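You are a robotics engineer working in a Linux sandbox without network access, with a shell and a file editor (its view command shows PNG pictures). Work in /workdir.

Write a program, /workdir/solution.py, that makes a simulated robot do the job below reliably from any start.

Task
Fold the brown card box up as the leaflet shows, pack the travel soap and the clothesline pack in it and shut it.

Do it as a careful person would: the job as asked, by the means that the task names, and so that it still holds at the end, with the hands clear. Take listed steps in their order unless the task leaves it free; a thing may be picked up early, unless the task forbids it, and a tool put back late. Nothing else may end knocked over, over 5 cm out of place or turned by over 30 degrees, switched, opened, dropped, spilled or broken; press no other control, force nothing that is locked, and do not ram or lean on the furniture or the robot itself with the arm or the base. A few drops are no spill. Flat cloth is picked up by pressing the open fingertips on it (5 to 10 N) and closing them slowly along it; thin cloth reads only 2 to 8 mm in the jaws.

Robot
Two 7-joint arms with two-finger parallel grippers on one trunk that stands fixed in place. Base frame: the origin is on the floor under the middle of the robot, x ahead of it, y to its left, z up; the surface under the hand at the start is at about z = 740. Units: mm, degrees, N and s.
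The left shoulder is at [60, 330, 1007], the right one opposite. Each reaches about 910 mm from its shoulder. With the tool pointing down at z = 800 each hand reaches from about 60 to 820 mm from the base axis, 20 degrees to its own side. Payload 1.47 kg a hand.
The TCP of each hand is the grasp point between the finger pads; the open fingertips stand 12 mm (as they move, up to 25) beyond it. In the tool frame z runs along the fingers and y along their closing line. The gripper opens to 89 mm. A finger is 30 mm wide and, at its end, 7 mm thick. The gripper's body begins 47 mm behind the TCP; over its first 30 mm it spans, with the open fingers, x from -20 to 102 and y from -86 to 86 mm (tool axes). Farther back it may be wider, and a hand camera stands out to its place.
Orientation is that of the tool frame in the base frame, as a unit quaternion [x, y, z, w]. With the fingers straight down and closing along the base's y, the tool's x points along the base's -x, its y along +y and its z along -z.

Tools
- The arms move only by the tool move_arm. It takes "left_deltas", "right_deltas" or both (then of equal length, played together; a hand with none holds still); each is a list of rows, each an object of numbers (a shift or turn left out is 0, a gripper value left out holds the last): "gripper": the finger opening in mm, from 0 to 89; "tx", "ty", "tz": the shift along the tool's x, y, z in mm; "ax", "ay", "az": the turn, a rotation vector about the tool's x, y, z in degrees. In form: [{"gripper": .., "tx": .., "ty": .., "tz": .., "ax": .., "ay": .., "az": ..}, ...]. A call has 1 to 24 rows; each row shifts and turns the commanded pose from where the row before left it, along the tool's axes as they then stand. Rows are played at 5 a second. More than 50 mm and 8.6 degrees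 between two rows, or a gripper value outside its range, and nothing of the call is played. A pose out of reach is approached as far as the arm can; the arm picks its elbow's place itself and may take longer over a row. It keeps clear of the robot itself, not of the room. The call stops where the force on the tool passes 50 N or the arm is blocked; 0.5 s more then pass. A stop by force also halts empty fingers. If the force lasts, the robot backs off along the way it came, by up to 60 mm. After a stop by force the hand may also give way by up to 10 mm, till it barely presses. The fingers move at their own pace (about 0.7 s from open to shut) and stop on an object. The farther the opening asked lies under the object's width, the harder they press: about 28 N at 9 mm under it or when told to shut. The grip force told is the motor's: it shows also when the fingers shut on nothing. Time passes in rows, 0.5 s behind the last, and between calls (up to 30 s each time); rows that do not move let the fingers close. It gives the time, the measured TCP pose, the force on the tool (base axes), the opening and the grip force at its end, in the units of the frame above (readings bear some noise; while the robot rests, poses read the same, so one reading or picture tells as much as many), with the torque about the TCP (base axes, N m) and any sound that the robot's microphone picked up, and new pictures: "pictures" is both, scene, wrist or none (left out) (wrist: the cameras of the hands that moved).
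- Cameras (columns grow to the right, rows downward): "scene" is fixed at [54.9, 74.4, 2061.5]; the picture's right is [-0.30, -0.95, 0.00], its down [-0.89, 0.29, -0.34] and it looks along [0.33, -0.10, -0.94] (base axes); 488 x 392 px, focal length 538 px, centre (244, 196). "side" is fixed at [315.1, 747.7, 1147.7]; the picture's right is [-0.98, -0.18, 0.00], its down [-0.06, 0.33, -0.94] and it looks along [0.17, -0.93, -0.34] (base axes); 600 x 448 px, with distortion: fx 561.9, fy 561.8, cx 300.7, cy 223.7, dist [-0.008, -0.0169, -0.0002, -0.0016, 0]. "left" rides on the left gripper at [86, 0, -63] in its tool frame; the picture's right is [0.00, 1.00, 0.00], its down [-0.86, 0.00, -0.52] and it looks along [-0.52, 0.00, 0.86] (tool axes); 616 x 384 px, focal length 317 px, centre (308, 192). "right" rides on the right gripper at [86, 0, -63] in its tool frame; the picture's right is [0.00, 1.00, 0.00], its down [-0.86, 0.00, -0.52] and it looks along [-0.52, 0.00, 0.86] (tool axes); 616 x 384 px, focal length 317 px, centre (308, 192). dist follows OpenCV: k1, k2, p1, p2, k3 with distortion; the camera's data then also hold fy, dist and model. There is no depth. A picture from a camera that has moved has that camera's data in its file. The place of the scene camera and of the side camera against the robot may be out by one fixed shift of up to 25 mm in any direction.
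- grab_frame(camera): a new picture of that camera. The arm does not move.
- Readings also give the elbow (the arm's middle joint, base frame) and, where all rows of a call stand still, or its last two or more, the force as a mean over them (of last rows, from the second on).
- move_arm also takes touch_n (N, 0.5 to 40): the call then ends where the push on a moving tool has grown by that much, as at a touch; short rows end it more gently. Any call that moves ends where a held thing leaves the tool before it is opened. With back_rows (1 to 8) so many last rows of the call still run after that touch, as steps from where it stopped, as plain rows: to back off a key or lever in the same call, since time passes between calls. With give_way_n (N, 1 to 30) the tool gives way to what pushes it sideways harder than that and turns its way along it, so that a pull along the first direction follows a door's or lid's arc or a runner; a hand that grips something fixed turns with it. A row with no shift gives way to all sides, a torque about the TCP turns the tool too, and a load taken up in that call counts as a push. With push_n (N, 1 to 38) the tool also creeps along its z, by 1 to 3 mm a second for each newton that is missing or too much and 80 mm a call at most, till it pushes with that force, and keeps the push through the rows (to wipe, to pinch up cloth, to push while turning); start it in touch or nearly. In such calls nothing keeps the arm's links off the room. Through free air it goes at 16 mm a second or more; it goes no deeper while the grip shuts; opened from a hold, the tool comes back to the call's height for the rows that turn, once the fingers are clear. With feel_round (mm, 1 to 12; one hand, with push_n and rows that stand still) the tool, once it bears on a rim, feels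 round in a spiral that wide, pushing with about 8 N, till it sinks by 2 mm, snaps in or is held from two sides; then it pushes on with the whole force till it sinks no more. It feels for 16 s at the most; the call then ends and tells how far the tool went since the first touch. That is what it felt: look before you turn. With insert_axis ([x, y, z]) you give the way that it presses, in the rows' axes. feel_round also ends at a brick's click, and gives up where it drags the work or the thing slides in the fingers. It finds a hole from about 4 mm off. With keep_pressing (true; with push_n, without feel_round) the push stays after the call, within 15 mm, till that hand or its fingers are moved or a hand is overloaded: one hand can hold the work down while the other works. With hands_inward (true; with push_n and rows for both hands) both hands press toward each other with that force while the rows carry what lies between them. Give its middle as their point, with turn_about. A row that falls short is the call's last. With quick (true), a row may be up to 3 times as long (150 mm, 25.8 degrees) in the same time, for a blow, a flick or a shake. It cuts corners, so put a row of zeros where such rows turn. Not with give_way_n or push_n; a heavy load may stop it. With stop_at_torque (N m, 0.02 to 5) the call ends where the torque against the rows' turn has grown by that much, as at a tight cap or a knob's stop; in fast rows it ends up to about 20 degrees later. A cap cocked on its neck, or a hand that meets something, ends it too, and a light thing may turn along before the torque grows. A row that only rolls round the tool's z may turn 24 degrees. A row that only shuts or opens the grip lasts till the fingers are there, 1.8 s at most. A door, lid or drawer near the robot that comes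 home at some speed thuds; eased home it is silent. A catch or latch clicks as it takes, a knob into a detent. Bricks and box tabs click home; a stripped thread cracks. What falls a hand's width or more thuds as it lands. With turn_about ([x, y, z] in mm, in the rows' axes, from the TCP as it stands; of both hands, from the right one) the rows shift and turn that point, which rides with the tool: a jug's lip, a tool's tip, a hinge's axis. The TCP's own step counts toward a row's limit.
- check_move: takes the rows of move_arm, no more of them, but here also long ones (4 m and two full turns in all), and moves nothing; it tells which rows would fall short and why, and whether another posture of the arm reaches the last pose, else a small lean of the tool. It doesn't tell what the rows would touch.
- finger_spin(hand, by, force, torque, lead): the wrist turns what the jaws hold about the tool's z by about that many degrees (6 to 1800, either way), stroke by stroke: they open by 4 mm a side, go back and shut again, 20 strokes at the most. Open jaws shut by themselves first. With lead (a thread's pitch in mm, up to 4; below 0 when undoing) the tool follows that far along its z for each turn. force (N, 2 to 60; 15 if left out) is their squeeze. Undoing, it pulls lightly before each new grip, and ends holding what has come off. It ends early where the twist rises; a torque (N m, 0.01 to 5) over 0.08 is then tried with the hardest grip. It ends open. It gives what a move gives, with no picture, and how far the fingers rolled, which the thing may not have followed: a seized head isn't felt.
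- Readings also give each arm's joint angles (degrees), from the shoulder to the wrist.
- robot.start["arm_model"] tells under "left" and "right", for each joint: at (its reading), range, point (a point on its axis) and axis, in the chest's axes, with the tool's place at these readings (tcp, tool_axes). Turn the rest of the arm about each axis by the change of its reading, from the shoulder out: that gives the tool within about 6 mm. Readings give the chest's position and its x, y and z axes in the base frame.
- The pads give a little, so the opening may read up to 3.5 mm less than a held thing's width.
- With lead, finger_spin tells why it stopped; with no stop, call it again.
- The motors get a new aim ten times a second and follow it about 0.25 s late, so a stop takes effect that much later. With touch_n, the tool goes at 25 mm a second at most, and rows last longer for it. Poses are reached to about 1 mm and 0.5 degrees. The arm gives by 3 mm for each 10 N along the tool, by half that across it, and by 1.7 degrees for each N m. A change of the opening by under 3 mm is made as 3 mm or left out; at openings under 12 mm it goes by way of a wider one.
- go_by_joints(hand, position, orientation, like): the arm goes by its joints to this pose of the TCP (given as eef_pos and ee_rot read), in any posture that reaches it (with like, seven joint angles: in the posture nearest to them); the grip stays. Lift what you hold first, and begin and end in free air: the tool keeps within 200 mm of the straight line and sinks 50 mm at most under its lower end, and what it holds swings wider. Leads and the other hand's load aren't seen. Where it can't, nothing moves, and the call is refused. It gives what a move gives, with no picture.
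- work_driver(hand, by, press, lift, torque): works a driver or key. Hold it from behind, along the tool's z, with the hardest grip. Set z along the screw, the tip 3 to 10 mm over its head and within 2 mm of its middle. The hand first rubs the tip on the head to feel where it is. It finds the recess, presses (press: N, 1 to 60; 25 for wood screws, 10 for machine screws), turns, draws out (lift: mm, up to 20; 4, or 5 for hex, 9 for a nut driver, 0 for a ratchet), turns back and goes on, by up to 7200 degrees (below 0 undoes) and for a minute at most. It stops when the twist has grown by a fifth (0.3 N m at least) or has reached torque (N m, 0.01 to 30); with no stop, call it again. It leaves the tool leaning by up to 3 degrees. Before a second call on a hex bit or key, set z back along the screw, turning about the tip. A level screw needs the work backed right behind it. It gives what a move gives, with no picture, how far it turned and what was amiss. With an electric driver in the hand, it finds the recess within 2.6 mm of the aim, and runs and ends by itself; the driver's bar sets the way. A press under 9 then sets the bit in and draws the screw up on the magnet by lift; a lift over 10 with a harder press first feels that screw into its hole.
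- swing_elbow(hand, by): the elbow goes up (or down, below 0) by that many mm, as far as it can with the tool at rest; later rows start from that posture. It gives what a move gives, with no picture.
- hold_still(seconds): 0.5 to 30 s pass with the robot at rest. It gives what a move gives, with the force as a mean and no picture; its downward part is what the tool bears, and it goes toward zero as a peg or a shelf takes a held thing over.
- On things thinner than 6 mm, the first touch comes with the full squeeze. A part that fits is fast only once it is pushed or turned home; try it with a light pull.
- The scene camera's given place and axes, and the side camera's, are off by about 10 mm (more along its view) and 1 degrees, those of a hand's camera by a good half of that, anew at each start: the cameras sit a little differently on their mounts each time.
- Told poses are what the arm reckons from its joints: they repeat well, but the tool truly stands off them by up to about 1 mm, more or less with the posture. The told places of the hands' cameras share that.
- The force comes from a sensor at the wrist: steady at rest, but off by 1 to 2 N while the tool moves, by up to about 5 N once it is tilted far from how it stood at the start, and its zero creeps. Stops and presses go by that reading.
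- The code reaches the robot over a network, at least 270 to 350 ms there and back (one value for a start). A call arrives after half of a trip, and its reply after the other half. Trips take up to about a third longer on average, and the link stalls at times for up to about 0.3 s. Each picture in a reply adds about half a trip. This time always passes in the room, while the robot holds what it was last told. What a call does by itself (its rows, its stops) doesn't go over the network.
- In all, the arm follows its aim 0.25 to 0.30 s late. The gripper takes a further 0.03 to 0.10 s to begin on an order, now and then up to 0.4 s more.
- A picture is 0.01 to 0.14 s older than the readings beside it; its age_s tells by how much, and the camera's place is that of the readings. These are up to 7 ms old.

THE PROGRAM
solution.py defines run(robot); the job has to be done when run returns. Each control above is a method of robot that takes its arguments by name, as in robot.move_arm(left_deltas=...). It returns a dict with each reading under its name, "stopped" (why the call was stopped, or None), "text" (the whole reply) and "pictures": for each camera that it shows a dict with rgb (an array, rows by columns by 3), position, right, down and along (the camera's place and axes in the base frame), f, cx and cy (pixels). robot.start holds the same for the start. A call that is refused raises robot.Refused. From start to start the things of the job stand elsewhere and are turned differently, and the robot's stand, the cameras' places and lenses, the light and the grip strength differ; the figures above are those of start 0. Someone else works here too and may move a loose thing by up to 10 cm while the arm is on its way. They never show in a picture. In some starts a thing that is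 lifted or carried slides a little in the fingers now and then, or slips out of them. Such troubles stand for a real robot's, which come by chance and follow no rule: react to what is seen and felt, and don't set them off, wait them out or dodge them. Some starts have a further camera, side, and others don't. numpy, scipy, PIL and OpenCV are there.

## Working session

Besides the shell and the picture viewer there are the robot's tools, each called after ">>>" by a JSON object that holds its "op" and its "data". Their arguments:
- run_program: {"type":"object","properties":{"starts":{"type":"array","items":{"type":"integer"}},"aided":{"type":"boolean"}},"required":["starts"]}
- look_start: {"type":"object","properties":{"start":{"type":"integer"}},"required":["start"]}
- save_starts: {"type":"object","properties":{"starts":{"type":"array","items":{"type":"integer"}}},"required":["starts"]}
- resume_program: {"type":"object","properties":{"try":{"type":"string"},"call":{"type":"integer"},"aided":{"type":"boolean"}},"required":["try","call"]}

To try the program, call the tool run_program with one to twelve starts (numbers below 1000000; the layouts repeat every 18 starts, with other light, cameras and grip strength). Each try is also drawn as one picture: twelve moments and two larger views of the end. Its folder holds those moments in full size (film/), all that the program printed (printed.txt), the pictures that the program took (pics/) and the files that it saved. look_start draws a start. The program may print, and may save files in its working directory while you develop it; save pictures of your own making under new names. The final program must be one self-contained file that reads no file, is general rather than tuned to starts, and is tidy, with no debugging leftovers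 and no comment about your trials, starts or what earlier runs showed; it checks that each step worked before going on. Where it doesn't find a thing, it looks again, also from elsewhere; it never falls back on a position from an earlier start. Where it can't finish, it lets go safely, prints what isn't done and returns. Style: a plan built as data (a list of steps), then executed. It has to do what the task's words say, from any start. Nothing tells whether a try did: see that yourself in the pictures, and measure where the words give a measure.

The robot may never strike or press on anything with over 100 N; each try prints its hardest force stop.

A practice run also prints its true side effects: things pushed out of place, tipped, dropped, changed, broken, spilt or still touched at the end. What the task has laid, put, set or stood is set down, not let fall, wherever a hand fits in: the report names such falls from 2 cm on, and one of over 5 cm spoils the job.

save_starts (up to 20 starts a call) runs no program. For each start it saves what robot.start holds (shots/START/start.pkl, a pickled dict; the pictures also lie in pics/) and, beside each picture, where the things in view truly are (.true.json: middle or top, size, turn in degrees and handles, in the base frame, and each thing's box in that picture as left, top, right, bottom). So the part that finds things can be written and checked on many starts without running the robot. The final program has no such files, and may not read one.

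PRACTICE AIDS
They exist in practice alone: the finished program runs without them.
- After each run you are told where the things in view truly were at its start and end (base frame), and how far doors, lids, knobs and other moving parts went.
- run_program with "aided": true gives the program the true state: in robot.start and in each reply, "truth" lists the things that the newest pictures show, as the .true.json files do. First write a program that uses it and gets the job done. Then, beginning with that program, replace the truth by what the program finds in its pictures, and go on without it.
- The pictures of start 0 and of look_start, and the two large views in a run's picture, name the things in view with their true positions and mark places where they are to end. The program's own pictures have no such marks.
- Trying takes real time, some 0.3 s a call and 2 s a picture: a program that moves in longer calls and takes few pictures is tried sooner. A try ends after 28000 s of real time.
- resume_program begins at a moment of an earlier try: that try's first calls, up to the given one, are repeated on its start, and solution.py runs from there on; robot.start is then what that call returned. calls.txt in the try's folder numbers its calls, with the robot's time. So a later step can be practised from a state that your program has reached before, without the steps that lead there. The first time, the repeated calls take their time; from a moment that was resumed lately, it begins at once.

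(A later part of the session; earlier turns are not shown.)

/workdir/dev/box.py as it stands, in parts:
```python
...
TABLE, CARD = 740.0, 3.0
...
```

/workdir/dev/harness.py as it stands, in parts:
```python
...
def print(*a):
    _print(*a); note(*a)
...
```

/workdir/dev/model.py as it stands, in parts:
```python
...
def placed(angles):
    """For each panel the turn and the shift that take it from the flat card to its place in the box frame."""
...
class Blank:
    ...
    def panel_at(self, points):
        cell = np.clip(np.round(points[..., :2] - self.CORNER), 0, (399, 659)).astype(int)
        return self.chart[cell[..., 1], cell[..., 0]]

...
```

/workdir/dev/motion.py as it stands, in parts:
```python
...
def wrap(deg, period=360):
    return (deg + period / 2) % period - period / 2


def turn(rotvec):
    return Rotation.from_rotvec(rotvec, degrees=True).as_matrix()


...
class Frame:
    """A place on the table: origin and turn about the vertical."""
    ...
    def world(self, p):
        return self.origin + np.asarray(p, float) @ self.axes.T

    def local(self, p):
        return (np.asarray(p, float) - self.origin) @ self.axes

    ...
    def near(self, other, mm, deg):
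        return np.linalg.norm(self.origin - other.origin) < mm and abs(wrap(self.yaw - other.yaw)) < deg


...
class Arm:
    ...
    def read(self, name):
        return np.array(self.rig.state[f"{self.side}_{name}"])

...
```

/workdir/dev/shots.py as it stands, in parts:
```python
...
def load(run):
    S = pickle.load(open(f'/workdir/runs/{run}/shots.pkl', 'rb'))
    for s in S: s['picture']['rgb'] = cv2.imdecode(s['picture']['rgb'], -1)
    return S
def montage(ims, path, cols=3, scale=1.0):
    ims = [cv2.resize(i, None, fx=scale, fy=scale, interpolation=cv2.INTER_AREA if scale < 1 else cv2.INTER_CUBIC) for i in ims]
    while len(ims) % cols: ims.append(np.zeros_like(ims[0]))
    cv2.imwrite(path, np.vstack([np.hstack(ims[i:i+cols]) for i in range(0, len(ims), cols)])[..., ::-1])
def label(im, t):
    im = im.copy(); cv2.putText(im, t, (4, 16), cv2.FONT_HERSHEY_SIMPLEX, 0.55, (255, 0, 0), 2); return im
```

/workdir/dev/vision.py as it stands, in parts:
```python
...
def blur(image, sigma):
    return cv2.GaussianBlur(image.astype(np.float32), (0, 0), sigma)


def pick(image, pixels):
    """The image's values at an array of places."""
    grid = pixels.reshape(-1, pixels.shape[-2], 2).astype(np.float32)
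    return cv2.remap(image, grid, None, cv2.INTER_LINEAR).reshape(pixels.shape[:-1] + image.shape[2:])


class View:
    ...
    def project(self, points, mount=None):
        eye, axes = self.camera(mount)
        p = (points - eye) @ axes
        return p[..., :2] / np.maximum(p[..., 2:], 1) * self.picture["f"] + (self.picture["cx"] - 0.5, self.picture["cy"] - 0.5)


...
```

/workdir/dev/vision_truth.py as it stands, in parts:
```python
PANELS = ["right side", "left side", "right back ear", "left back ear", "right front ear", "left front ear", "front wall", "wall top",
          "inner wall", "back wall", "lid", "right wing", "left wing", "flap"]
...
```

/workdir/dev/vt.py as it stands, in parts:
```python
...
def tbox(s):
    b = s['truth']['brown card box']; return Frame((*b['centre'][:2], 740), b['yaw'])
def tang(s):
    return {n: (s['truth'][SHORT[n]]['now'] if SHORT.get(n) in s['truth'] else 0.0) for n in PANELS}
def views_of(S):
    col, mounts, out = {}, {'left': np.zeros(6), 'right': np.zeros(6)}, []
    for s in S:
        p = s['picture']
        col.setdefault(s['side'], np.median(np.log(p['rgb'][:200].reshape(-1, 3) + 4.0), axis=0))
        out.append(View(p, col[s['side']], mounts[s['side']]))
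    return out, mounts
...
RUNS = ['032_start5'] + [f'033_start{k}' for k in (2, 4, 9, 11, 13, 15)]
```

```bash
cd /workdir && cat dev/moves.py dev/harness.py dev/vt.py dev/shots.py
```

```text
# ---------------------------------------------------------------- moves on the card

HOLD = 30.0                     # newtons with which one hand holds the card down
WALL_GRIP = vec(0, -83, 40)     # where the left hand takes the rolled front wall
FRONT_CREASE = Crease((0, -HALF_Y), -Y, FRONT)
LID_CREASE = Crease((0, HALF_Y), Y, (BACK, LID))


def sprung(angle):
    """The angle at which a crease comes to rest after it has been bent so far."""
    return max(0.57 * (angle - 13.5), 0)


def drag(rig, box, goal, spots):
    """Both hands, standing above their spots, press on the flat card and slide it over the table."""
    shift, yaw = box.local(goal.origin), wrap(goal.yaw - box.yaw)
    count = int(np.ceil(max(np.linalg.norm(shift) / 8, abs(yaw) / 2, 1)))
    for arm, (spot, camera) in zip(rig.arms, spots):
        arm.use(box)
        arm.travel(vec(*spot, 14), aim(-Z, camera), 90, grip=0)
    path = [(0, 6), (0, 1), (0, -4), (0, -4)] + [(i / count, -4) for i in range(count + 1)] + [(1, -4), (1, 0), (1, 5), (1, 20)]
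    rig.together([[(turn(Z * yaw * part) @ vec(*spot, z) + shift * part, turn(Z * yaw * part) @ aim(-Z, camera))
                   for part, z in path] for spot, camera in spots], step=np.inf)


def hold_down(arm, box, spot, side, tilt):
    """Sets the shut fingers on the card, the hand leaning to one side, and presses."""
    arm.use(box, fingertips() + X * 12)
    arm.travel(vec(*spot, 14), aim(lean(side, tilt), side), 85, grip=0)
    arm.tare()
    arm.go(vec(*spot, 0), step=4)
    arm.press(14)
    brace(arm, np.zeros(3))


def brace(arm, against):
    """Presses hard, and sideways against a push that is to come; an arm that gives way too far presses less."""
    hold = HOLD
    for _ in range(6):
        force = arm.force()
        miss = against + force * (1, 1, 0)
        if force[2] > hold - 6 and np.linalg.norm(miss) < 3:
            return
        if not arm.press(hold, (0.45 * miss - arm.give(Z * (hold - force[2]))) * (1, 1, 0)):
            hold -= 3
    if arm.force()[2] < HOLD / 2:
        raise Failed("the card is not held down")


def flank(out, camera):
    """The lower edge of the shut fingers' flank that faces the box."""
    return fingertips() + Y * np.sign(-out @ aim(-Z, camera)[:, 1]) * TIP_THICK


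def stroke(arm, crease, camera, push, upto=57):
    """Pushes a finger's flank against a flat panel's edge and takes the edge up by friction.

    Gives the last angle at which the edge was felt."""
    out, edge = crease.out, crease.edge([0])
    foot = edge * (1, 1, 0)
    arm.follow([(foot + out * 16 + Z * max(arm.aimed()[2], 8), aim(lean(out, -3), camera)), (foot + out * 12 + Z * 8, None)], step=20)
    arm.tare()
    arm.bear(Z * 5, foot + out * 10 - arm.at())
    for _ in range(4):
        if abs(arm.force()[2] - 5) < 2.5:
            break
        arm.bear(Z * 5)
    arm.bear(Z * 6 + out * 6, out * ((foot - arm.at()) @ out))
    for _ in range(5):
        if np.linalg.norm(arm.force() - Z * 4 - out * push) < 2.5:
            break
        arm.bear(Z * 4 + out * push)
    slack, felt = arm.at() - edge, 0.0
    for _ in range(15):
        chord, force = arm.at() - slack - crease.at, arm.force()
        angle, radius = atan(chord[2], chord @ out), np.hypot(chord[2], chord @ out)
        if force @ out < 1.5:
            break
        felt = angle
        if angle > upto - 6:
            break
        ahead = min(angle + 6 + angle / 3, upto)
        lift = max(-force @ crease.ray(angle + 90), 0)
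        arm.bear(push * crease.ray(ahead) - lift * crease.ray(ahead + 90), radius * (crease.ray(ahead) - crease.ray(angle)))
    return felt


def get_under(arm, crease, camera, push, flat):
    """Sets a finger down before a panel's edge; a flat panel is first bent till that edge stays clear of the table."""
    clear = (crease.edge([0]) + crease.out * 16) * (1, 1, 0)
    arm.use(arm.frame, flank(crease.out, camera))
    arm.travel(clear + Z * (25 if flat else 4), aim(-Z, camera), 100, grip=0)
    if not flat:
        return sprung(57)
    for _ in range(4):
        felt = stroke(arm, crease, camera, push)
        if felt > 40:
            arm.follow([(clear + Z * arm.aimed()[2], aim(-Z, camera)), (clear + Z * 4, None)], step=20)
            return sprung(felt)
    raise Failed("a panel could not be lifted off the table")


def scoop(arm, crease, steps):
    """The fingertip's way for taking a raised edge on with the thick of the finger: (shape, force) for each step."""
    below = crease.out * (FINGER_THICK - TIP_THICK) - Z * (crease.edge(steps[0][0])[2] - 4)
    return [(crease.edge(shape) + below - arm.give(crease.out * force), None) for shape, force in steps]


def fold_panel(arm, crease, camera, slide, over, seconds, tilt, flat):
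    """Folds a panel so far over that it springs back to where it is wanted."""
    rest = get_under(arm, crease, camera, 13, flat)
    way = scoop(arm, crease, [([rest], 6), ([rest + 10], 6), ([47], 5), ([60], 4)])
    way += [(crease.back([a], np.interp(a, [75, 125], [18, 7])) + slide * (a > 80),
             aim(lean(crease.out, np.interp(a, [80, 110], [0, tilt])), camera)) for a in np.linspace(75, over, 8)]
    arm.follow(way, step=8)
    arm.settle(way[-1][0], tries=1)
    arm.rig.do("hold_still", seconds=seconds)
    way = [crease.back([a], np.interp(a, [95, 125], [4.5, 7])) + slide for a in np.linspace(over, 90, 9)[1:]]
    arm.follow([(place, None) for place in way + [way[-1] + crease.out * 32]], step=7)


def fold_ear(arm, sx, sy, over):
    """Sweeps an ear of a standing side round its upright crease."""
    hinge = vec(sx * HALF_X, sy * EAR_Y, 0)

    def place(angle, gap=0.0):
        along, normal = vec(-sx * sin(angle), sy * cos(angle), 0), vec(sx * cos(angle), sy * sin(angle), 0)
        corner = vec(sx * FINGER_THICK * np.clip((90 - angle) / 12, -1, 1), sy * FINGER_WIDTH / 2 * np.clip(angle / 12, 0, 1), 0)
        reach = np.interp(angle, [0, 12, 78, 102, 130], [38, 34, 50, 32, 44])
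        return hinge + along * reach + normal * (CARD / 2 + gap) + corner + Z * np.interp(angle, [70, 110], [20, 10])

    arm.travel(place(0, 38), aim(lean(Y * sy, 12), Y * sy), 90, grip=0)
    arm.follow([(place(a), None) for a in np.linspace(0, over, 16)], step=8)
    arm.rig.do("hold_still", seconds=5)
    arm.follow([(place(a) * (1, 1, 0) + Z * 10, None) for a in np.linspace(over, 65, 10)[1:]], step=10)


def seat_ear(arm, sx, sy):
    """Presses a folded ear down on the floor, which draws its side upright."""
    above = vec(sx * 52, sy * (EAR_Y + 2), 80)
    arm.over(above, aim(-Z, Y * sy), 80, grip=0)
    arm.follow([(vec(sx * 48, above[1], 55), None), (above, None)], step=5)


def straddle(arm, shape, reach, gap, push):
    """Waypoint of the tool's centre with the open jaws across the front wall.

    One fingertip bears on the inner wall, so far beyond its crease; the other stands off the front wall by the gap."""
    slope = sum(shape)
    pad = FRONT_CREASE.back(shape, FRONT[2] - reach) - Y * np.interp(slope, [170, 190], [TIP_THICK, 0])
    opening = max(pad[1] + HALF_Y + CARD / 2 + gap, 0)
    return pad - Y * opening / 2 - arm.give(FRONT_CREASE.ray(slope - 90) * push) + fingertips(opening), None, opening


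def roll_front(arm, flat):
    """Takes the front wall up, turns the inner wall over the ears and pinches the two together."""
    rest = get_under(arm, Crease((0, -HALF_Y - FRONT[0]), -Y, sum(FRONT[1:])), -X, 9, flat)
    way = scoop(arm, FRONT_CREASE, [((0, 0, rest), 2), ((4, 10, 32), 4), ((14, 13, 38), 4), ((35, 13, 40), 3)])
    way += [(FRONT_CREASE.back(shape, short) - Y * off, None)
            for shape, short, off in (((55, 12, 40), 18, 3), ((72, 12, 40), 16, 0), ((90, 14, 40), 14, 0))]
    arm.follow(way, step=8)
    arm.use(arm.frame, np.zeros(3))
    here, (place, _, opening) = arm.aimed(), straddle(arm, (90, 14, 40), 42, 14, 0)
    arm.follow([(here + (place - here) * part, None, opening * part) for part in np.linspace(0.25, 1, 7)])
    arm.insist([straddle(arm, shape, reach, gap, 3) for shape, reach, gap in (
        ((90, 25, 45), 41, 14), ((90, 35, 55), 41, 14), ((90, 45, 65), 42, 8),
        ((90, 55, 72), 45, 2), ((90, 65, 75), 49, 1), ((90, 70, 78), 51, 0))], step=6)
    arm.insist([(vec(0, -HALF_Y - CARD / 2 + opening / 2, z) + fingertips(opening), None, opening)
                for opening, z in ((30, 16), (24, 17), (18, 19), (13, 22), (9, 24), (4, 24))], step=6)
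    pinched = float(arm.read("width"))
    arm.insist([(arm.aimed() - Z * 8, None)], step=3)
    arm.grip(30)
    arm.insist([(arm.aimed() + Z * 70, None)], step=10)
    return pinched


def press_top(arm, x):
    """Presses the wall top down so that the inner wall's tabs enter their slots; gives the height reached."""
    arm.use(arm.frame)
    arm.travel(vec(x, -81, 70), aim(-Z, -X), 85, grip=0)
    arm.tare()
    arm.go(vec(x, -81, 63), step=4)
    for force in (6, 14, 22, 30):
        arm.bear(Z * force)
    height = arm.at()[2]
    arm.go(vec(x, -81, 85), step=6)
    return height


def take_wall(arm, box):
    arm.use(box)
    arm.travel(WALL_GRIP, aim(-Z, -X), 90, grip=34)
    arm.grip(2)
    if not 6 < arm.read("width") < 13:
        raise Failed("the front wall is not between the fingers")


def leave_wall(arm):
    arm.grip(34)
    arm.sync()
    arm.shift(Z * 60, step=10)


def raise_back(rig, box, end):
    """Tips the box by its front wall to get a finger under the lid's end, and swings the back wall upright."""
    left, right = rig.arms
    crease, pivot, tip = Crease((0, HALF_Y), Y, end - HALF_Y - 24), vec(0, -HALF_Y, 0), turn(X * 11)
    right.use(box, fingertips() + X * FINGER_WIDTH / 2)
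    right.travel(vec(0, 385, 30), aim(lean(Y, 55), -Y), 100, grip=0)
    left.go(pivot + tip @ (WALL_GRIP - pivot), tip @ aim(-Z, -X), step=4)
    right.go(vec(0, end - 21, 30), step=12)
    left.go(WALL_GRIP, aim(-Z, -X), step=4)
    angles = np.r_[np.linspace(10, 100, 10), np.linspace(90, 20, 8)]
    right.follow([(crease.back([a], 0), None) for a in angles] + [(vec(0, 390, 75), None)], step=25)


def lay_lid(arm, box):
    """Presses the raised lid down on the table."""
    crease = Crease((0, HALF_Y), Y, 140)
    arm.use(box, fingertips() - X * FINGER_WIDTH / 2)
    arm.over(crease.edge([55]), aim(-Z, -Y), 220, grip=0)
    arm.go(crease.edge([55]), step=20)
    arm.follow([(crease.edge([a]) + Z * CARD / 2, None) for a in (45, 35, 25, 15, 5, 0, 10, 25, 40)], step=10)


def corner_hold(gap, back=0.0, opening=70.0):
    """Waypoint of the tool's centre with one fingertip behind the back wall and one on the lid, so many degrees open."""
    rear = vec(0, HALF_Y + CARD / 2 + back, np.interp(gap, [22, 35], [50, 64]))
    front = min((LID_CREASE.back((90, 90 - gap), LID - d) for d in np.arange(30, 100, 0.25)),
                key=lambda p: abs(np.linalg.norm(p - rear) - opening - TIP_THICK / 2))
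    across = unit(front - rear)
    axes = aim(lean(Y, atan(across[2], -across[1])), -X)
    return rear + across * opening / 2 - axes @ fingertips(opening), axes, opening


def swing_lid(arm, box):
    """Swings the lid over from behind till its wings have entered the box and the flap hangs before the front wall."""
    arm.use(box)
    arm.travel(vec(0, 370, 45), aim(lean(Y, 65), -X), 150, grip=0)
    shapes = ((25, 0), (40, 5), (55, 8), (70, 10), (85, 12), (90, 20), (90, 30), (90, 40), (90, 50))
    arm.follow([(vec(0, 260, 45), None)] + [
        (LID_CREASE.back(shape, 40) + LID_CREASE.ray(sum(shape) - 90) * 5, aim(lean(Y, np.interp(sum(shape), [45, 140], [65, 28])), -X))
        for shape in shapes], step=12)
    arm.use(box, np.zeros(3))
    here, (place, axes, opening) = arm.aimed(), corner_hold(35, 8)
    arm.follow([(here + (place - here) * part, axes, opening * part) for part in np.linspace(0.125, 1, 8)])
    arm.insist([corner_hold(gap, back) for gap, back in ((30, 8), (25, 6), (22, 4), (22, 0))], step=4)


def tuck_flap(left, right):
    """The left hand bends the flap in over the front wall while the right one lowers the lid."""
    left.follow([(vec(0, -120, 55), None), (vec(0, -118, 67), aim(lean(-Y, 12), -Y))], step=10)
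    left.go(vec(0, -72, 67), step=4)
    right.insist([corner_hold(gap) for gap in (18, 14, 11)], step=3)
    left.follow([(vec(0, -100, 70), None), (vec(0, -110, 110), None)], step=6)
    right.insist([corner_hold(gap) for gap in (7, 4)], step=3)
    right.insist([(right.aimed() + by, None) for by in (vec(0, 6, 6), vec(0, 20, 40))], step=6)


def press_lid(arm, box):
    """Presses the lid's front level with the walls; tells whether it went there freely."""
    level = vec(0, -58, CARD + BACK - 0.5)
    arm.use(box)
    arm.over(level, aim(-Z, -X), 110, grip=0)
    arm.tare()
    arm.go(level, step=5, touch_n=10)
    height = arm.at()[2]
    arm.shift(Z * 25, step=5)
    return height < level[2] + 3


import pickle, time, copy
T0 = time.time()
np.set_printoptions(precision=1, suppress=True, linewidth=220)
TRUTH, FRESH, NCALL, SHOTS, STEP = {}, set(), [0], [], ['']
SHORT = {'right side': 'R', 'left side': 'L', 'right back ear': 'rb', 'left back ear': 'lb', 'right front ear': 'rf', 'left front ear': 'lf',
         'front wall': 'F', 'wall top': 'T', 'inner wall': 'I', 'back wall': 'B', 'lid': 'D', 'right lid wing': 'rw', 'left lid wing': 'lw', 'lid flap': 'fl',
         'right wing': 'rw', 'left wing': 'lw', 'flap': 'fl'}
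LOGF, CALLF = open('log.txt', 'w'), open('trace.txt', 'w')
_print = print
def print(*a):
    _print(*a); note(*a)
def note(*a):
    _print(*a, file=LOGF); LOGF.flush(); _print('#', *a, file=CALLF); CALLF.flush()
def take_truth(r):
    t = r.get('truth')
    if t:
        if isinstance(t, dict): t = t.get('things', t)
        FRESH.clear()
        for x in t:
            n = x['name'].replace('brown card box ', ''); n = SHORT.get(n, n); TRUTH[n] = x; FRESH.add(n)
def true_box():
    b = TRUTH['brown card box']
    return Frame(vec(*b['centre'][:2], 740), b['yaw'])
def angles():
    b = TRUTH.get('brown card box')
    if not b: return ''
    return ' '.join(f"{n}{'=' if n in FRESH else '~'}{TRUTH[n]['now']:.0f}" for n in dict.fromkeys(SHORT.values()) if n in TRUTH and abs(TRUTH[n]['now']) > 1.5) + f" box {b['centre'][0]:.0f},{b['centre'][1]:.0f},{b['yaw']:.0f}" + (f" tilt {b['tilt']}" if b['tilt'] else '')
_do = Rig.do
def do(self, call, **a):
    r = _do(self, call, **a); take_truth(r); NCALL[0] += 1
    arms = [m for m in self.arms if m.side + '_deltas' in a]
    _print(NCALL[0], call[:4], [k for k in a if 'deltas' not in k] or '', *[f"{m.side[0]} {m.at()} d{m.aimed() - m.at()} F{m.force()} w{m.read('width')} q4={m.read('joint angles')[3]:.0f} q7={m.read('joint angles')[6]:.0f}" for m in arms], angles(), file=CALLF)
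    for ln in r['text'].split('\n'):
        if not any(ln.strip().startswith(k) for k in ('time_s', 'left_', 'right_', 'chest', 'taken', 'pictures', 'right joints', 'left joints', 'stops so far')) and 'as was asked' not in ln:
            note('   >>', NCALL[0], ln[:200])
    if call == 'grab_frame':
        m = getattr(self, a['camera'], None); p = dict(r['pictures'][a['camera']]); p['rgb'] = cv2.imencode('.png', p['rgb'])[1]
        SHOTS.append(dict(call=NCALL[0], step=STEP[0], side=a['camera'], picture=p, pose=m.pose() if m else None, truth=copy.deepcopy(TRUTH), fresh=set(FRESH),
                          box=(JOB[0].box.origin, JOB[0].box.yaw) if JOB[0].box else None, angles=dict(JOB[0].angles), state={k: v for k, v in self.state.items() if k.startswith(('left_', 'right_'))}))
    return r
Rig.do = do
JOB = [None]
_attempt = attempt
def attempt(job, step):
    JOB[0], STEP[0] = job, step.text
    note('##', step.text, '| call', NCALL[0], 't', round(job.rig.state['time_s']), '|', angles())
    try:
        return _attempt(job, step)
    finally:
        pickle.dump(SHOTS, open('shots.pkl', 'wb'))
        pickle.dump(dict(box=(job.box.origin, job.box.yaw) if job.box else None), open('state.pkl', 'wb'))
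_run = run
def run(robot):
    if 'arm_model' not in robot.start: robot.start.update(MODEL)
    take_truth(robot.start)
    _run(robot)
    note('## end | call', NCALL[0], 'real', round(time.time() - T0), '|', angles())
MODEL = {'arm_model': {'left': {'at': [27.33, -6.13, 2.08, 111.83, 0.2, 74.25, -150.71], 'range': [[-175.0, 175.0], [-116.0, 118.0], [-175.0, 175.0], [-3.0, 181.0], [-175.0, 175.0], [-95.0, 178.0], [-175.0, 175.0]], 'point': [[60.0, 330.0, 0.0], [60.0, 330.0, 0.0], [32.2, 344.4, 291.3], [77.7, 318.7, 296.9], [383.2, 146.6, 278.8], [383.2, 146.6, 278.8], [449.6, 109.4, 181.9]], 'axis': [[0.0, 0.0, -1.0], [0.4591, 0.8884, 0.0], [0.0948, -0.049, -0.9943], [0.4909, 0.8712, 0.0039], [-0.8392, 0.4717, 0.2707], [0.4901, 0.8717, 0.0005], [-0.0008, -0.0001, 1.0]], 'slides': [False, False, False, False, False, False, False], 'tcp': [449.7, 109.4, 32.1], 'tool_axes': [[-1.0, 0.001, -0.0008], [0.001, 1.0, 0.0001], [0.0008, 0.0001, -1.0]]}, 'right': {'at': [81.63, -27.59, -49.72, 124.11, -21.36, 75.61, -139.17], 'range': [[-175.0, 175.0], [-116.0, 118.0], [-175.0, 175.0], [-3.0, 181.0], [-175.0, 175.0], [-95.0, 178.0], [-175.0, 175.0]], 'point': [[60.0, -330.0, 0.0], [60.0, -330.0, 0.0], [40.2, -464.3, 259.7], [84.2, -440.3, 275.4], [367.0, -232.7, 260.0], [367.0, -232.7, 260.0], [424.4, -182.9, 162.9]], 'axis': [[0.0, 0.0, 1.0], [-0.9893, 0.1456, 0.0], [-0.0674, -0.4583, 0.8863], [-0.5411, 0.7631, 0.3534], [0.7319, 0.6343, -0.2491], [-0.6548, 0.7558, 0.0007], [-0.0009, 0.0001, -1.0]], 'slides': [False, False, False, False, False, False, False], 'tcp': [424.2, -182.9, 13.1], 'tool_axes': [[-1.0, -0.0013, 0.0009], [-0.0013, 1.0, 0.0001], [-0.0009, 0.0001, -1.0]]}}, 'chest position': [-0.1, -0.1, 1007.2], 'chest axes': [[1.0, -0.0004, 0.0], [0.0004, 1.0, 0.0], [0.0, 0.0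, 1.0]]}
import sys, time; sys.path.insert(0,'/workdir/dev')
from shots import *
exec(''.join(open(f'/workdir/dev/{n}.py').read() for n in ('motion','box','model','vision')))
np.set_printoptions(precision=1, suppress=True, linewidth=200)
SHORT = {'right side': 'R', 'left side': 'L', 'right back ear': 'rb', 'left back ear': 'lb', 'right front ear': 'rf', 'left front ear': 'lf',
         'front wall': 'F', 'wall top': 'T', 'inner wall': 'I', 'back wall': 'B', 'lid': 'D', 'right wing': 'rw', 'left wing': 'lw', 'flap': 'fl'}
FLAT0 = dict.fromkeys(PANELS, 0.0)
def tbox(s):
    b = s['truth']['brown card box']; return Frame((*b['centre'][:2], 740), b['yaw'])
def tang(s):
    return {n: (s['truth'][SHORT[n]]['now'] if SHORT.get(n) in s['truth'] else 0.0) for n in PANELS}
def views_of(S):
    col, mounts, out = {}, {'left': np.zeros(6), 'right': np.zeros(6)}, []
    for s in S:
        p = s['picture']
        col.setdefault(s['side'], np.median(np.log(p['rgb'][:200].reshape(-1, 3) + 4.0), axis=0))
        out.append(View(p, col[s['side']], mounts[s['side']]))
    return out, mounts
def overlay(view, box, angles, k=2, text=''):
    s = Sighting(view, box, angles, 2); im = cv2.resize(view.picture['rgb'], None, fx=k, fy=k, interpolation=cv2.INTER_CUBIC)
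    px = (s.pixels(box, angles) + .5) * k - .5
    for p, kind, m, v in zip(px, s.kind, s.merit.max(1), s.valid[:, 2]):
        c = [(0, 0, 255), (255, 0, 255), (0, 200, 0), (0, 255, 255)][kind] if v else (128, 128, 128)
        a, b = p[0] + (p[1] - p[0]) * .25, p[0] + (p[1] - p[0]) * .75
        cv2.line(im, tuple(np.round(a * 16).astype(int)), tuple(np.round(b * 16).astype(int)), c, 1, cv2.LINE_AA, 4)
        if v and m < 0: cv2.circle(im, tuple(np.round((a + b) / 2).astype(int)), 4, (255, 0, 0), 1)
    return label(im, f'{text} q={s.quality():.2f}')
RUNS = ['032_start5'] + [f'033_start{k}' for k in (2, 4, 9, 11, 13, 15)]
import pickle, cv2, numpy as np, sys
def load(run):
    S = pickle.load(open(f'/workdir/runs/{run}/shots.pkl', 'rb'))
    for s in S: s['picture']['rgb'] = cv2.imdecode(s['picture']['rgb'], -1)
    return S
def montage(ims, path, cols=3, scale=1.0):
    ims = [cv2.resize(i, None, fx=scale, fy=scale, interpolation=cv2.INTER_AREA if scale < 1 else cv2.INTER_CUBIC) for i in ims]
    while len(ims) % cols: ims.append(np.zeros_like(ims[0]))
    cv2.imwrite(path, np.vstack([np.hstack(ims[i:i+cols]) for i in range(0, len(ims), cols)])[..., ::-1])
def label(im, t):
    im = im.copy(); cv2.putText(im, t, (4, 16), cv2.FONT_HERSHEY_SIMPLEX, 0.55, (255, 0, 0), 2); return im
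```

```bash
cd /workdir && cat > /tmp/a.py <<'E'
exec(open('/workdir/dev/vt.py').read())
ims=[]
for run in ('033_start2','033_start15','033_start13'):
    S=load(run)
    for s in S[:4]:
        ims.append(label(s['picture']['rgb'], f"{run} {s['side']}"))
montage(ims,'/workdir/view/a.png',4,0.7)
S=load('033_start2')
for i,s in enumerate(S): print(i, s['step'][:40], s['side'], s['pose'][0], s['picture']['age_s'] if 'age_s' in s['picture'] else '')
print(S[0]['picture'].keys())
print({k:v for k,v in S[3]['truth'].items() if 'goods' in k or 'soap' in k or 'cloth' in k or 'leaf' in k}.keys())
E
python3 /tmp/a.py
```

```text
0 find the card, the goods and the free ta left [ 329.6   40.8 1119.7] 0.048
1 find the card, the goods and the free ta right [ 330.9 -328.5 1119.5] 0.042
2 find the card, the goods and the free ta left [ 590.3   40.  1069. ] 0.052
3 find the card, the goods and the free ta right [ 590.4 -329.9 1069.5] 0.052
4 slide the card into reach of both hands left [445.    5.4 980.1] 0.045
5 slide the card into reach of both hands right [ 611.  -297.2  979.8] 0.049
6 slide the card into reach of both hands left [549.5  24.5 981.1] 0.027
7 slide the card into reach of both hands right [ 549.8 -320.1  980.9] 0.038
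8 slide the card into reach of both hands left [550.5  25.5 980.1] 0.039
9 slide the card into reach of both hands right [ 550.8 -319.9  980.3] 0.04
10 slide the card into reach of both hands left [ 509.9   -1.3 1009.7] 0.043
11 slide the card into reach of both hands right [ 521.5 -341.4 1010.2] 0.037
12 slide the card into reach of both hands left [ 579.5    1.5 1010.7] 0.033
13 slide the card into reach of both hands right [ 590.9 -339.2 1009.6] 0.03
14 hold the floor down with the left hand left [ 534.9 -106.5  938.8] 0.03
15 hold the floor down with the left hand right [ 553.9 -222.   939.6] 0.055
16 fold the right side up right [ 554.8 -224.2  940.7] 0.043
17 fold the left side up right [ 555.2 -224.2  939. ] 0.053
18 fold the left back ear in right [ 555.  -222.4  939.2] 0.055
19 fold the right back ear in right [ 554.2 -222.5  940.1] 0.04
20 hold the floor down with the right hand right [ 553.6 -190.9  940.1] 0.056
21 hold the floor down with the right hand left [544.1 -83.6 939.6] 0.033
22 fold the left front ear in left [545.5 -82.5 939.3] 0.037
23 fold the right front ear in left [545.1 -83.3 940.8] 0.039
24 press the inner wall's tabs home left [545.1 -81.5 938.9] 0.038
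25 fold the back wall up left [ 536.8 -105.2  938.2] 0.047
26 fold the back wall up right [ 549.1 -280.1 1029.4] 0.036
27 fold the back wall up right [ 550.4 -280.8 1030.7] 0.043
28 hold the lid down with the left hand left [543.3 -85.8 939.1] 0.022
29 hold the lid down with the left hand right [ 550.  -347.3  940. ] 0.041
30 fold the lid's right wing right [ 549.9 -347.9  940.8] 0.049
31 fold the lid's left wing right [ 550.6 -347.9  940.5] 0.037
32 fold the lid's flap right [ 549.7 -349.   941.4] 0.033
33 raise the back wall and the lid left [548.7   8.6 939.8] 0.034
34 raise the back wall and the lid right [ 551.4 -279.2 1030.3] 0.041
35 pack the travel soap left [515.1 189.7 940.4] 0.047
36 pack the travel soap left [515.  189.6 849.7] 0.031
37 pack the travel soap left [515.4 190.  940. ] 0.03
38 pack the travel soap left [540.  173.2 849.6] 0.034
39 pack the travel soap right [ 548.6 -252.4 1029.9] 0.054
40 pack the travel soap left [549.  -61.9 939.3] 0.051
41 pack the clothesline pack left [605.1 189.1 940.3] 0.024
42 pack the clothesline pack left [596.8 190.2 850.4] 0.054
43 pack the clothesline pack right [ 548.8 -251.1 1030.1] 0.051
44 pack the clothesline pack left [550.6   3.1 939.5] 0.039
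45 shut the lid left [549.9   8.3 960.2] 0.041
46 shut the lid left [550.1  87.4 900.1] 0.052
dict_keys(['position', 'right', 'down', 'along', 'f', 'cx', 'cy', 'age_s', 'rgb'])
dict_keys(['travel soap', 'clothesline pack', 'blue goods tray'])
```

View /workdir/view/a.png

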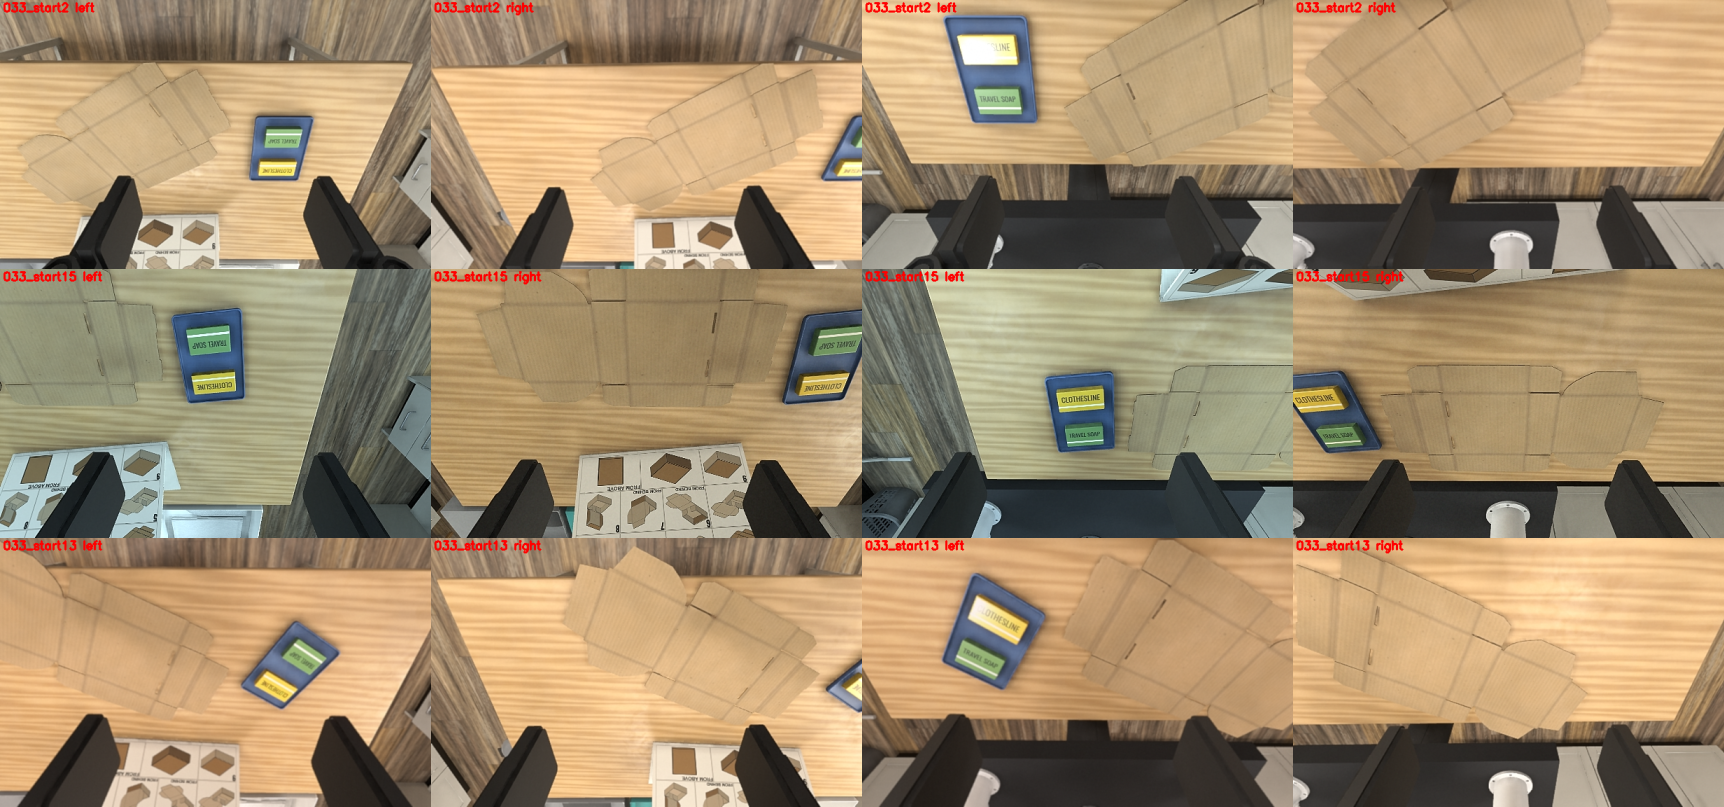

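```bash
cd /workdir && cat > /tmp/b.py <<'E'
exec(open('/workdir/dev/vt.py').read())
CELL = 3.0
GROUND = np.dstack(np.meshgrid(np.arange(60, 1000, CELL), np.arange(-780, 560, CELL), TABLE))
def contrast(view):
    px = view.project(GROUND)
    light, tint, brown = np.moveaxis(pick(view.channels, px), 2, 0)
    brown = cv2.erode((brown > .99).astype(np.float32), np.ones((3,3)))
    return np.clip(blur(tint*brown, 8) / (blur(brown, 8) + 1e-6) - tint, -0.04, 0.04) * brown
def cands(views):
    top = sum(map(contrast, views))
    offs = np.dstack(np.meshgrid(*[np.arange(-130, 131) * CELL] * 2, 0.))
    out = []
    for yaw in range(0, 360, 4):
        shape = (BLANK.panel_at(offs @ turn(Z * yaw)) >= 0).astype(np.float32)
        fit = cv2.filter2D(top, -1, blur(shape, 1.5) - blur(shape, 8), borderType=cv2.BORDER_CONSTANT)
        out.append((fit.max(), Frame(GROUND.reshape(-1, 3)[fit.argmax()], yaw)))
    return top, sorted(out, key=lambda c: -c[0])
ims=[]
for run in RUNS:
    S = load(run); V, M = views_of(S)
    for sl in (slice(0,4), slice(4,6)):
        t=time.time(); top, c = cands(V[sl]); tb = tbox(S[3])
        far = [x for x in c if not x[1].near(tb, 40, 12)][0]
        print(run, f'{time.time()-t:.1f}s best {c[0][0]:.0f}', tb.local(c[0][1].origin), round(wrap(c[0][1].yaw - tb.yaw),1), f'next {far[0]:.0f}', tb.local(far[1].origin), round(wrap(far[1].yaw - tb.yaw)))
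        ims.append(np.dstack([np.clip(128 + top * 1200, 0, 255).astype(np.uint8)]*3))
montage(ims,'/workdir/view/a.png',6,0.9)
E
python3 /tmp/b.py
```

```text
032_start5 1.0s best 86 [1.7 3.7 0. ] 1.0 next 50 [  8.  146.2   0. ] 177
032_start5 0.9s best 49 [-1.2  4.3  0. ] 1.0 next 30 [-4.7  1.9  0. ] -179
033_start2 1.0s best 68 [-3.7 -2.5  0. ] -1.0 next 45 [ -8.2 144.    0. ] -177
033_start2 1.0s best 41 [ 3.  -2.8  0. ] 3.0 next 24 [328.3 -59.6   0. ] 151
033_start4 1.0s best 81 [-0.5  1.9  0. ] -1.0 next 54 [ -2.2 147.4   0. ] -177
033_start4 0.9s best 43 [ 6.6 10.1  0. ] 3.0 next 29 [  2.8 151.9   0. ] -177
033_start9 1.0s best 64 [-4.3  2.6  0. ] -2.0 next 44 [ -5.9 150.8   0. ] -178
033_start9 1.0s best 42 [-4.8 -4.1  0. ] -2.0 next 30 [-2. -3.  0.] -178
033_start11 1.1s best 87 [5.1 5.1 0. ] 1.0 next 49 [ -1.  146.9   0. ] -179
033_start11 1.0s best 48 [ 6.9 -1.3  0. ] 1.0 next 27 [ 6.3 -4.3  0. ] -179
033_start13 1.0s best 51 [1.8 3.1 0. ] -2.0 next 51 [ 1.8 -3.6  0. ] -178
033_start13 1.0s best 34 [-0.9 -4.9  0. ] -178.0 next 34 [-0.9 -4.9  0. ] -178
033_start15 0.9s best 105 [-1.  3.  0.] 0.0 next 63 [ -1. 147.   0.] -180
033_start15 0.9s best 47 [ 2. -0.  0.] 0.0 next 30 [  5. 144.   0.] -180
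```

View /workdir/view/a.png

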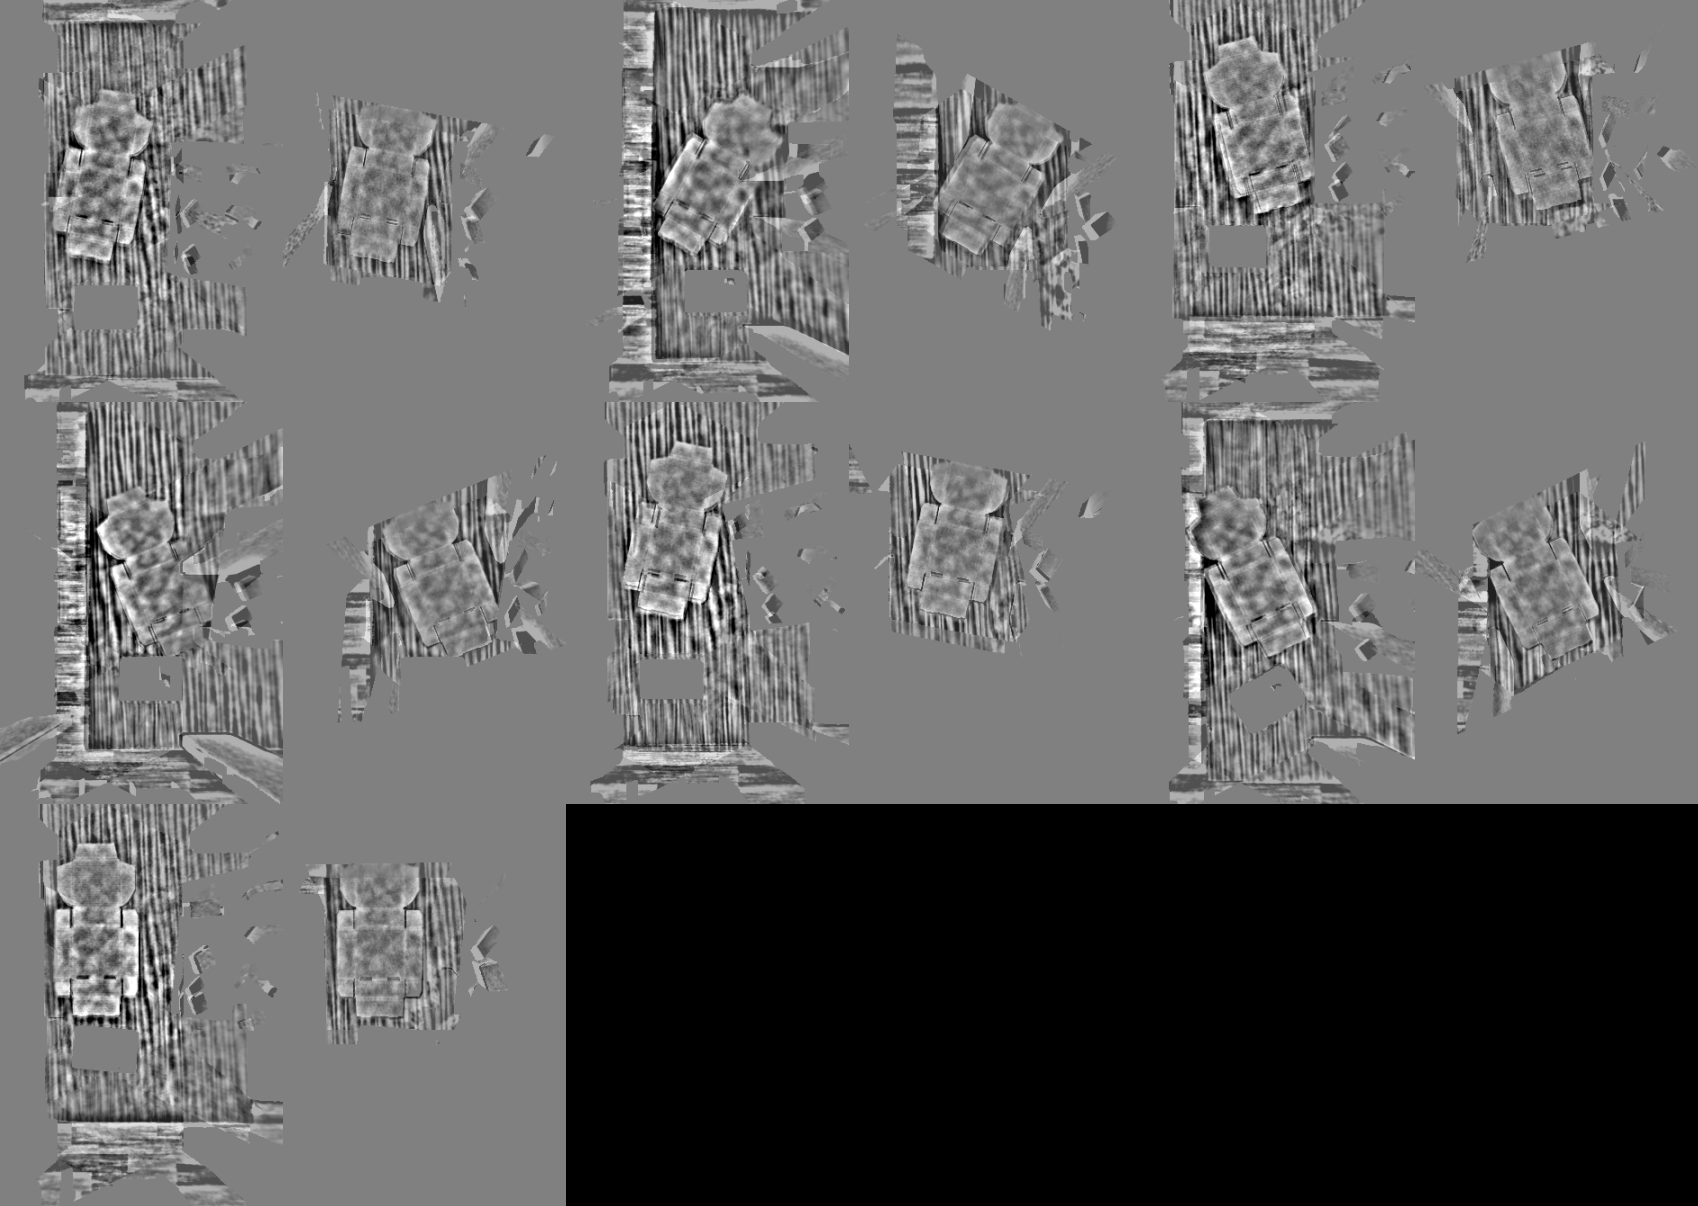

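```bash
cd /workdir && cat > /tmp/a.py <<'E'
exec(open('/workdir/dev/vt.py').read())
ims=[]
for run in RUNS:
    S = load(run); V, M = views_of(S)
    fl=[]; bx=[]
    for s,v in zip(S,V):
        f = np.r_[v.light[320:370,130:150].ravel(), v.light[320:370,470:490].ravel()]
        fl.append(np.median(f))
        b=tbox(s); a=tang(s); R,t=placed(a)
        pts=[]
        for i,(n,p) in enumerate(PANELS.items()):
            c=np.r_[p.outline.mean(0),1.5]; q=v.project(b.world(R[i]@c+t[i]))
            if 5<q[0]<610 and 5<q[1]<240: pts.append(v.light[int(q[1]),int(q[0])])
        bx.append(min(pts) if pts else 0)
    print(run,'fingers max %.2f min %.2f'%(max(fl),min(fl)),'box min %.2f'%min(bx), np.argmin(bx))
S=load('033_start13'); V,M=views_of(S)
for i in (0,5,17,23,24,27,34,42 if len(S)>42 else -3,len(S)-1):
    v=V[i]; im=v.picture['rgb'].copy(); im[v.channels[...,2]<.5]//=3
    ims.append(label(im,f'{i}'))
montage(ims,'/workdir/view/a.png',3,0.9)
E
python3 /tmp/a.py
```

```text
032_start5 fingers max -1.10 min -1.41 box min -1.27 43
033_start2 fingers max -1.06 min -1.41 box min -1.12 29
033_start4 fingers max -1.04 min -1.40 box min -0.90 19
033_start9 fingers max -0.84 min -1.46 box min -1.42 32
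033_start11 fingers max -1.12 min -1.57 box min -1.53 32
033_start13 fingers max -1.13 min -1.46 box min -1.35 32
033_start15 fingers max -1.04 min -1.31 box min -0.93 22
```

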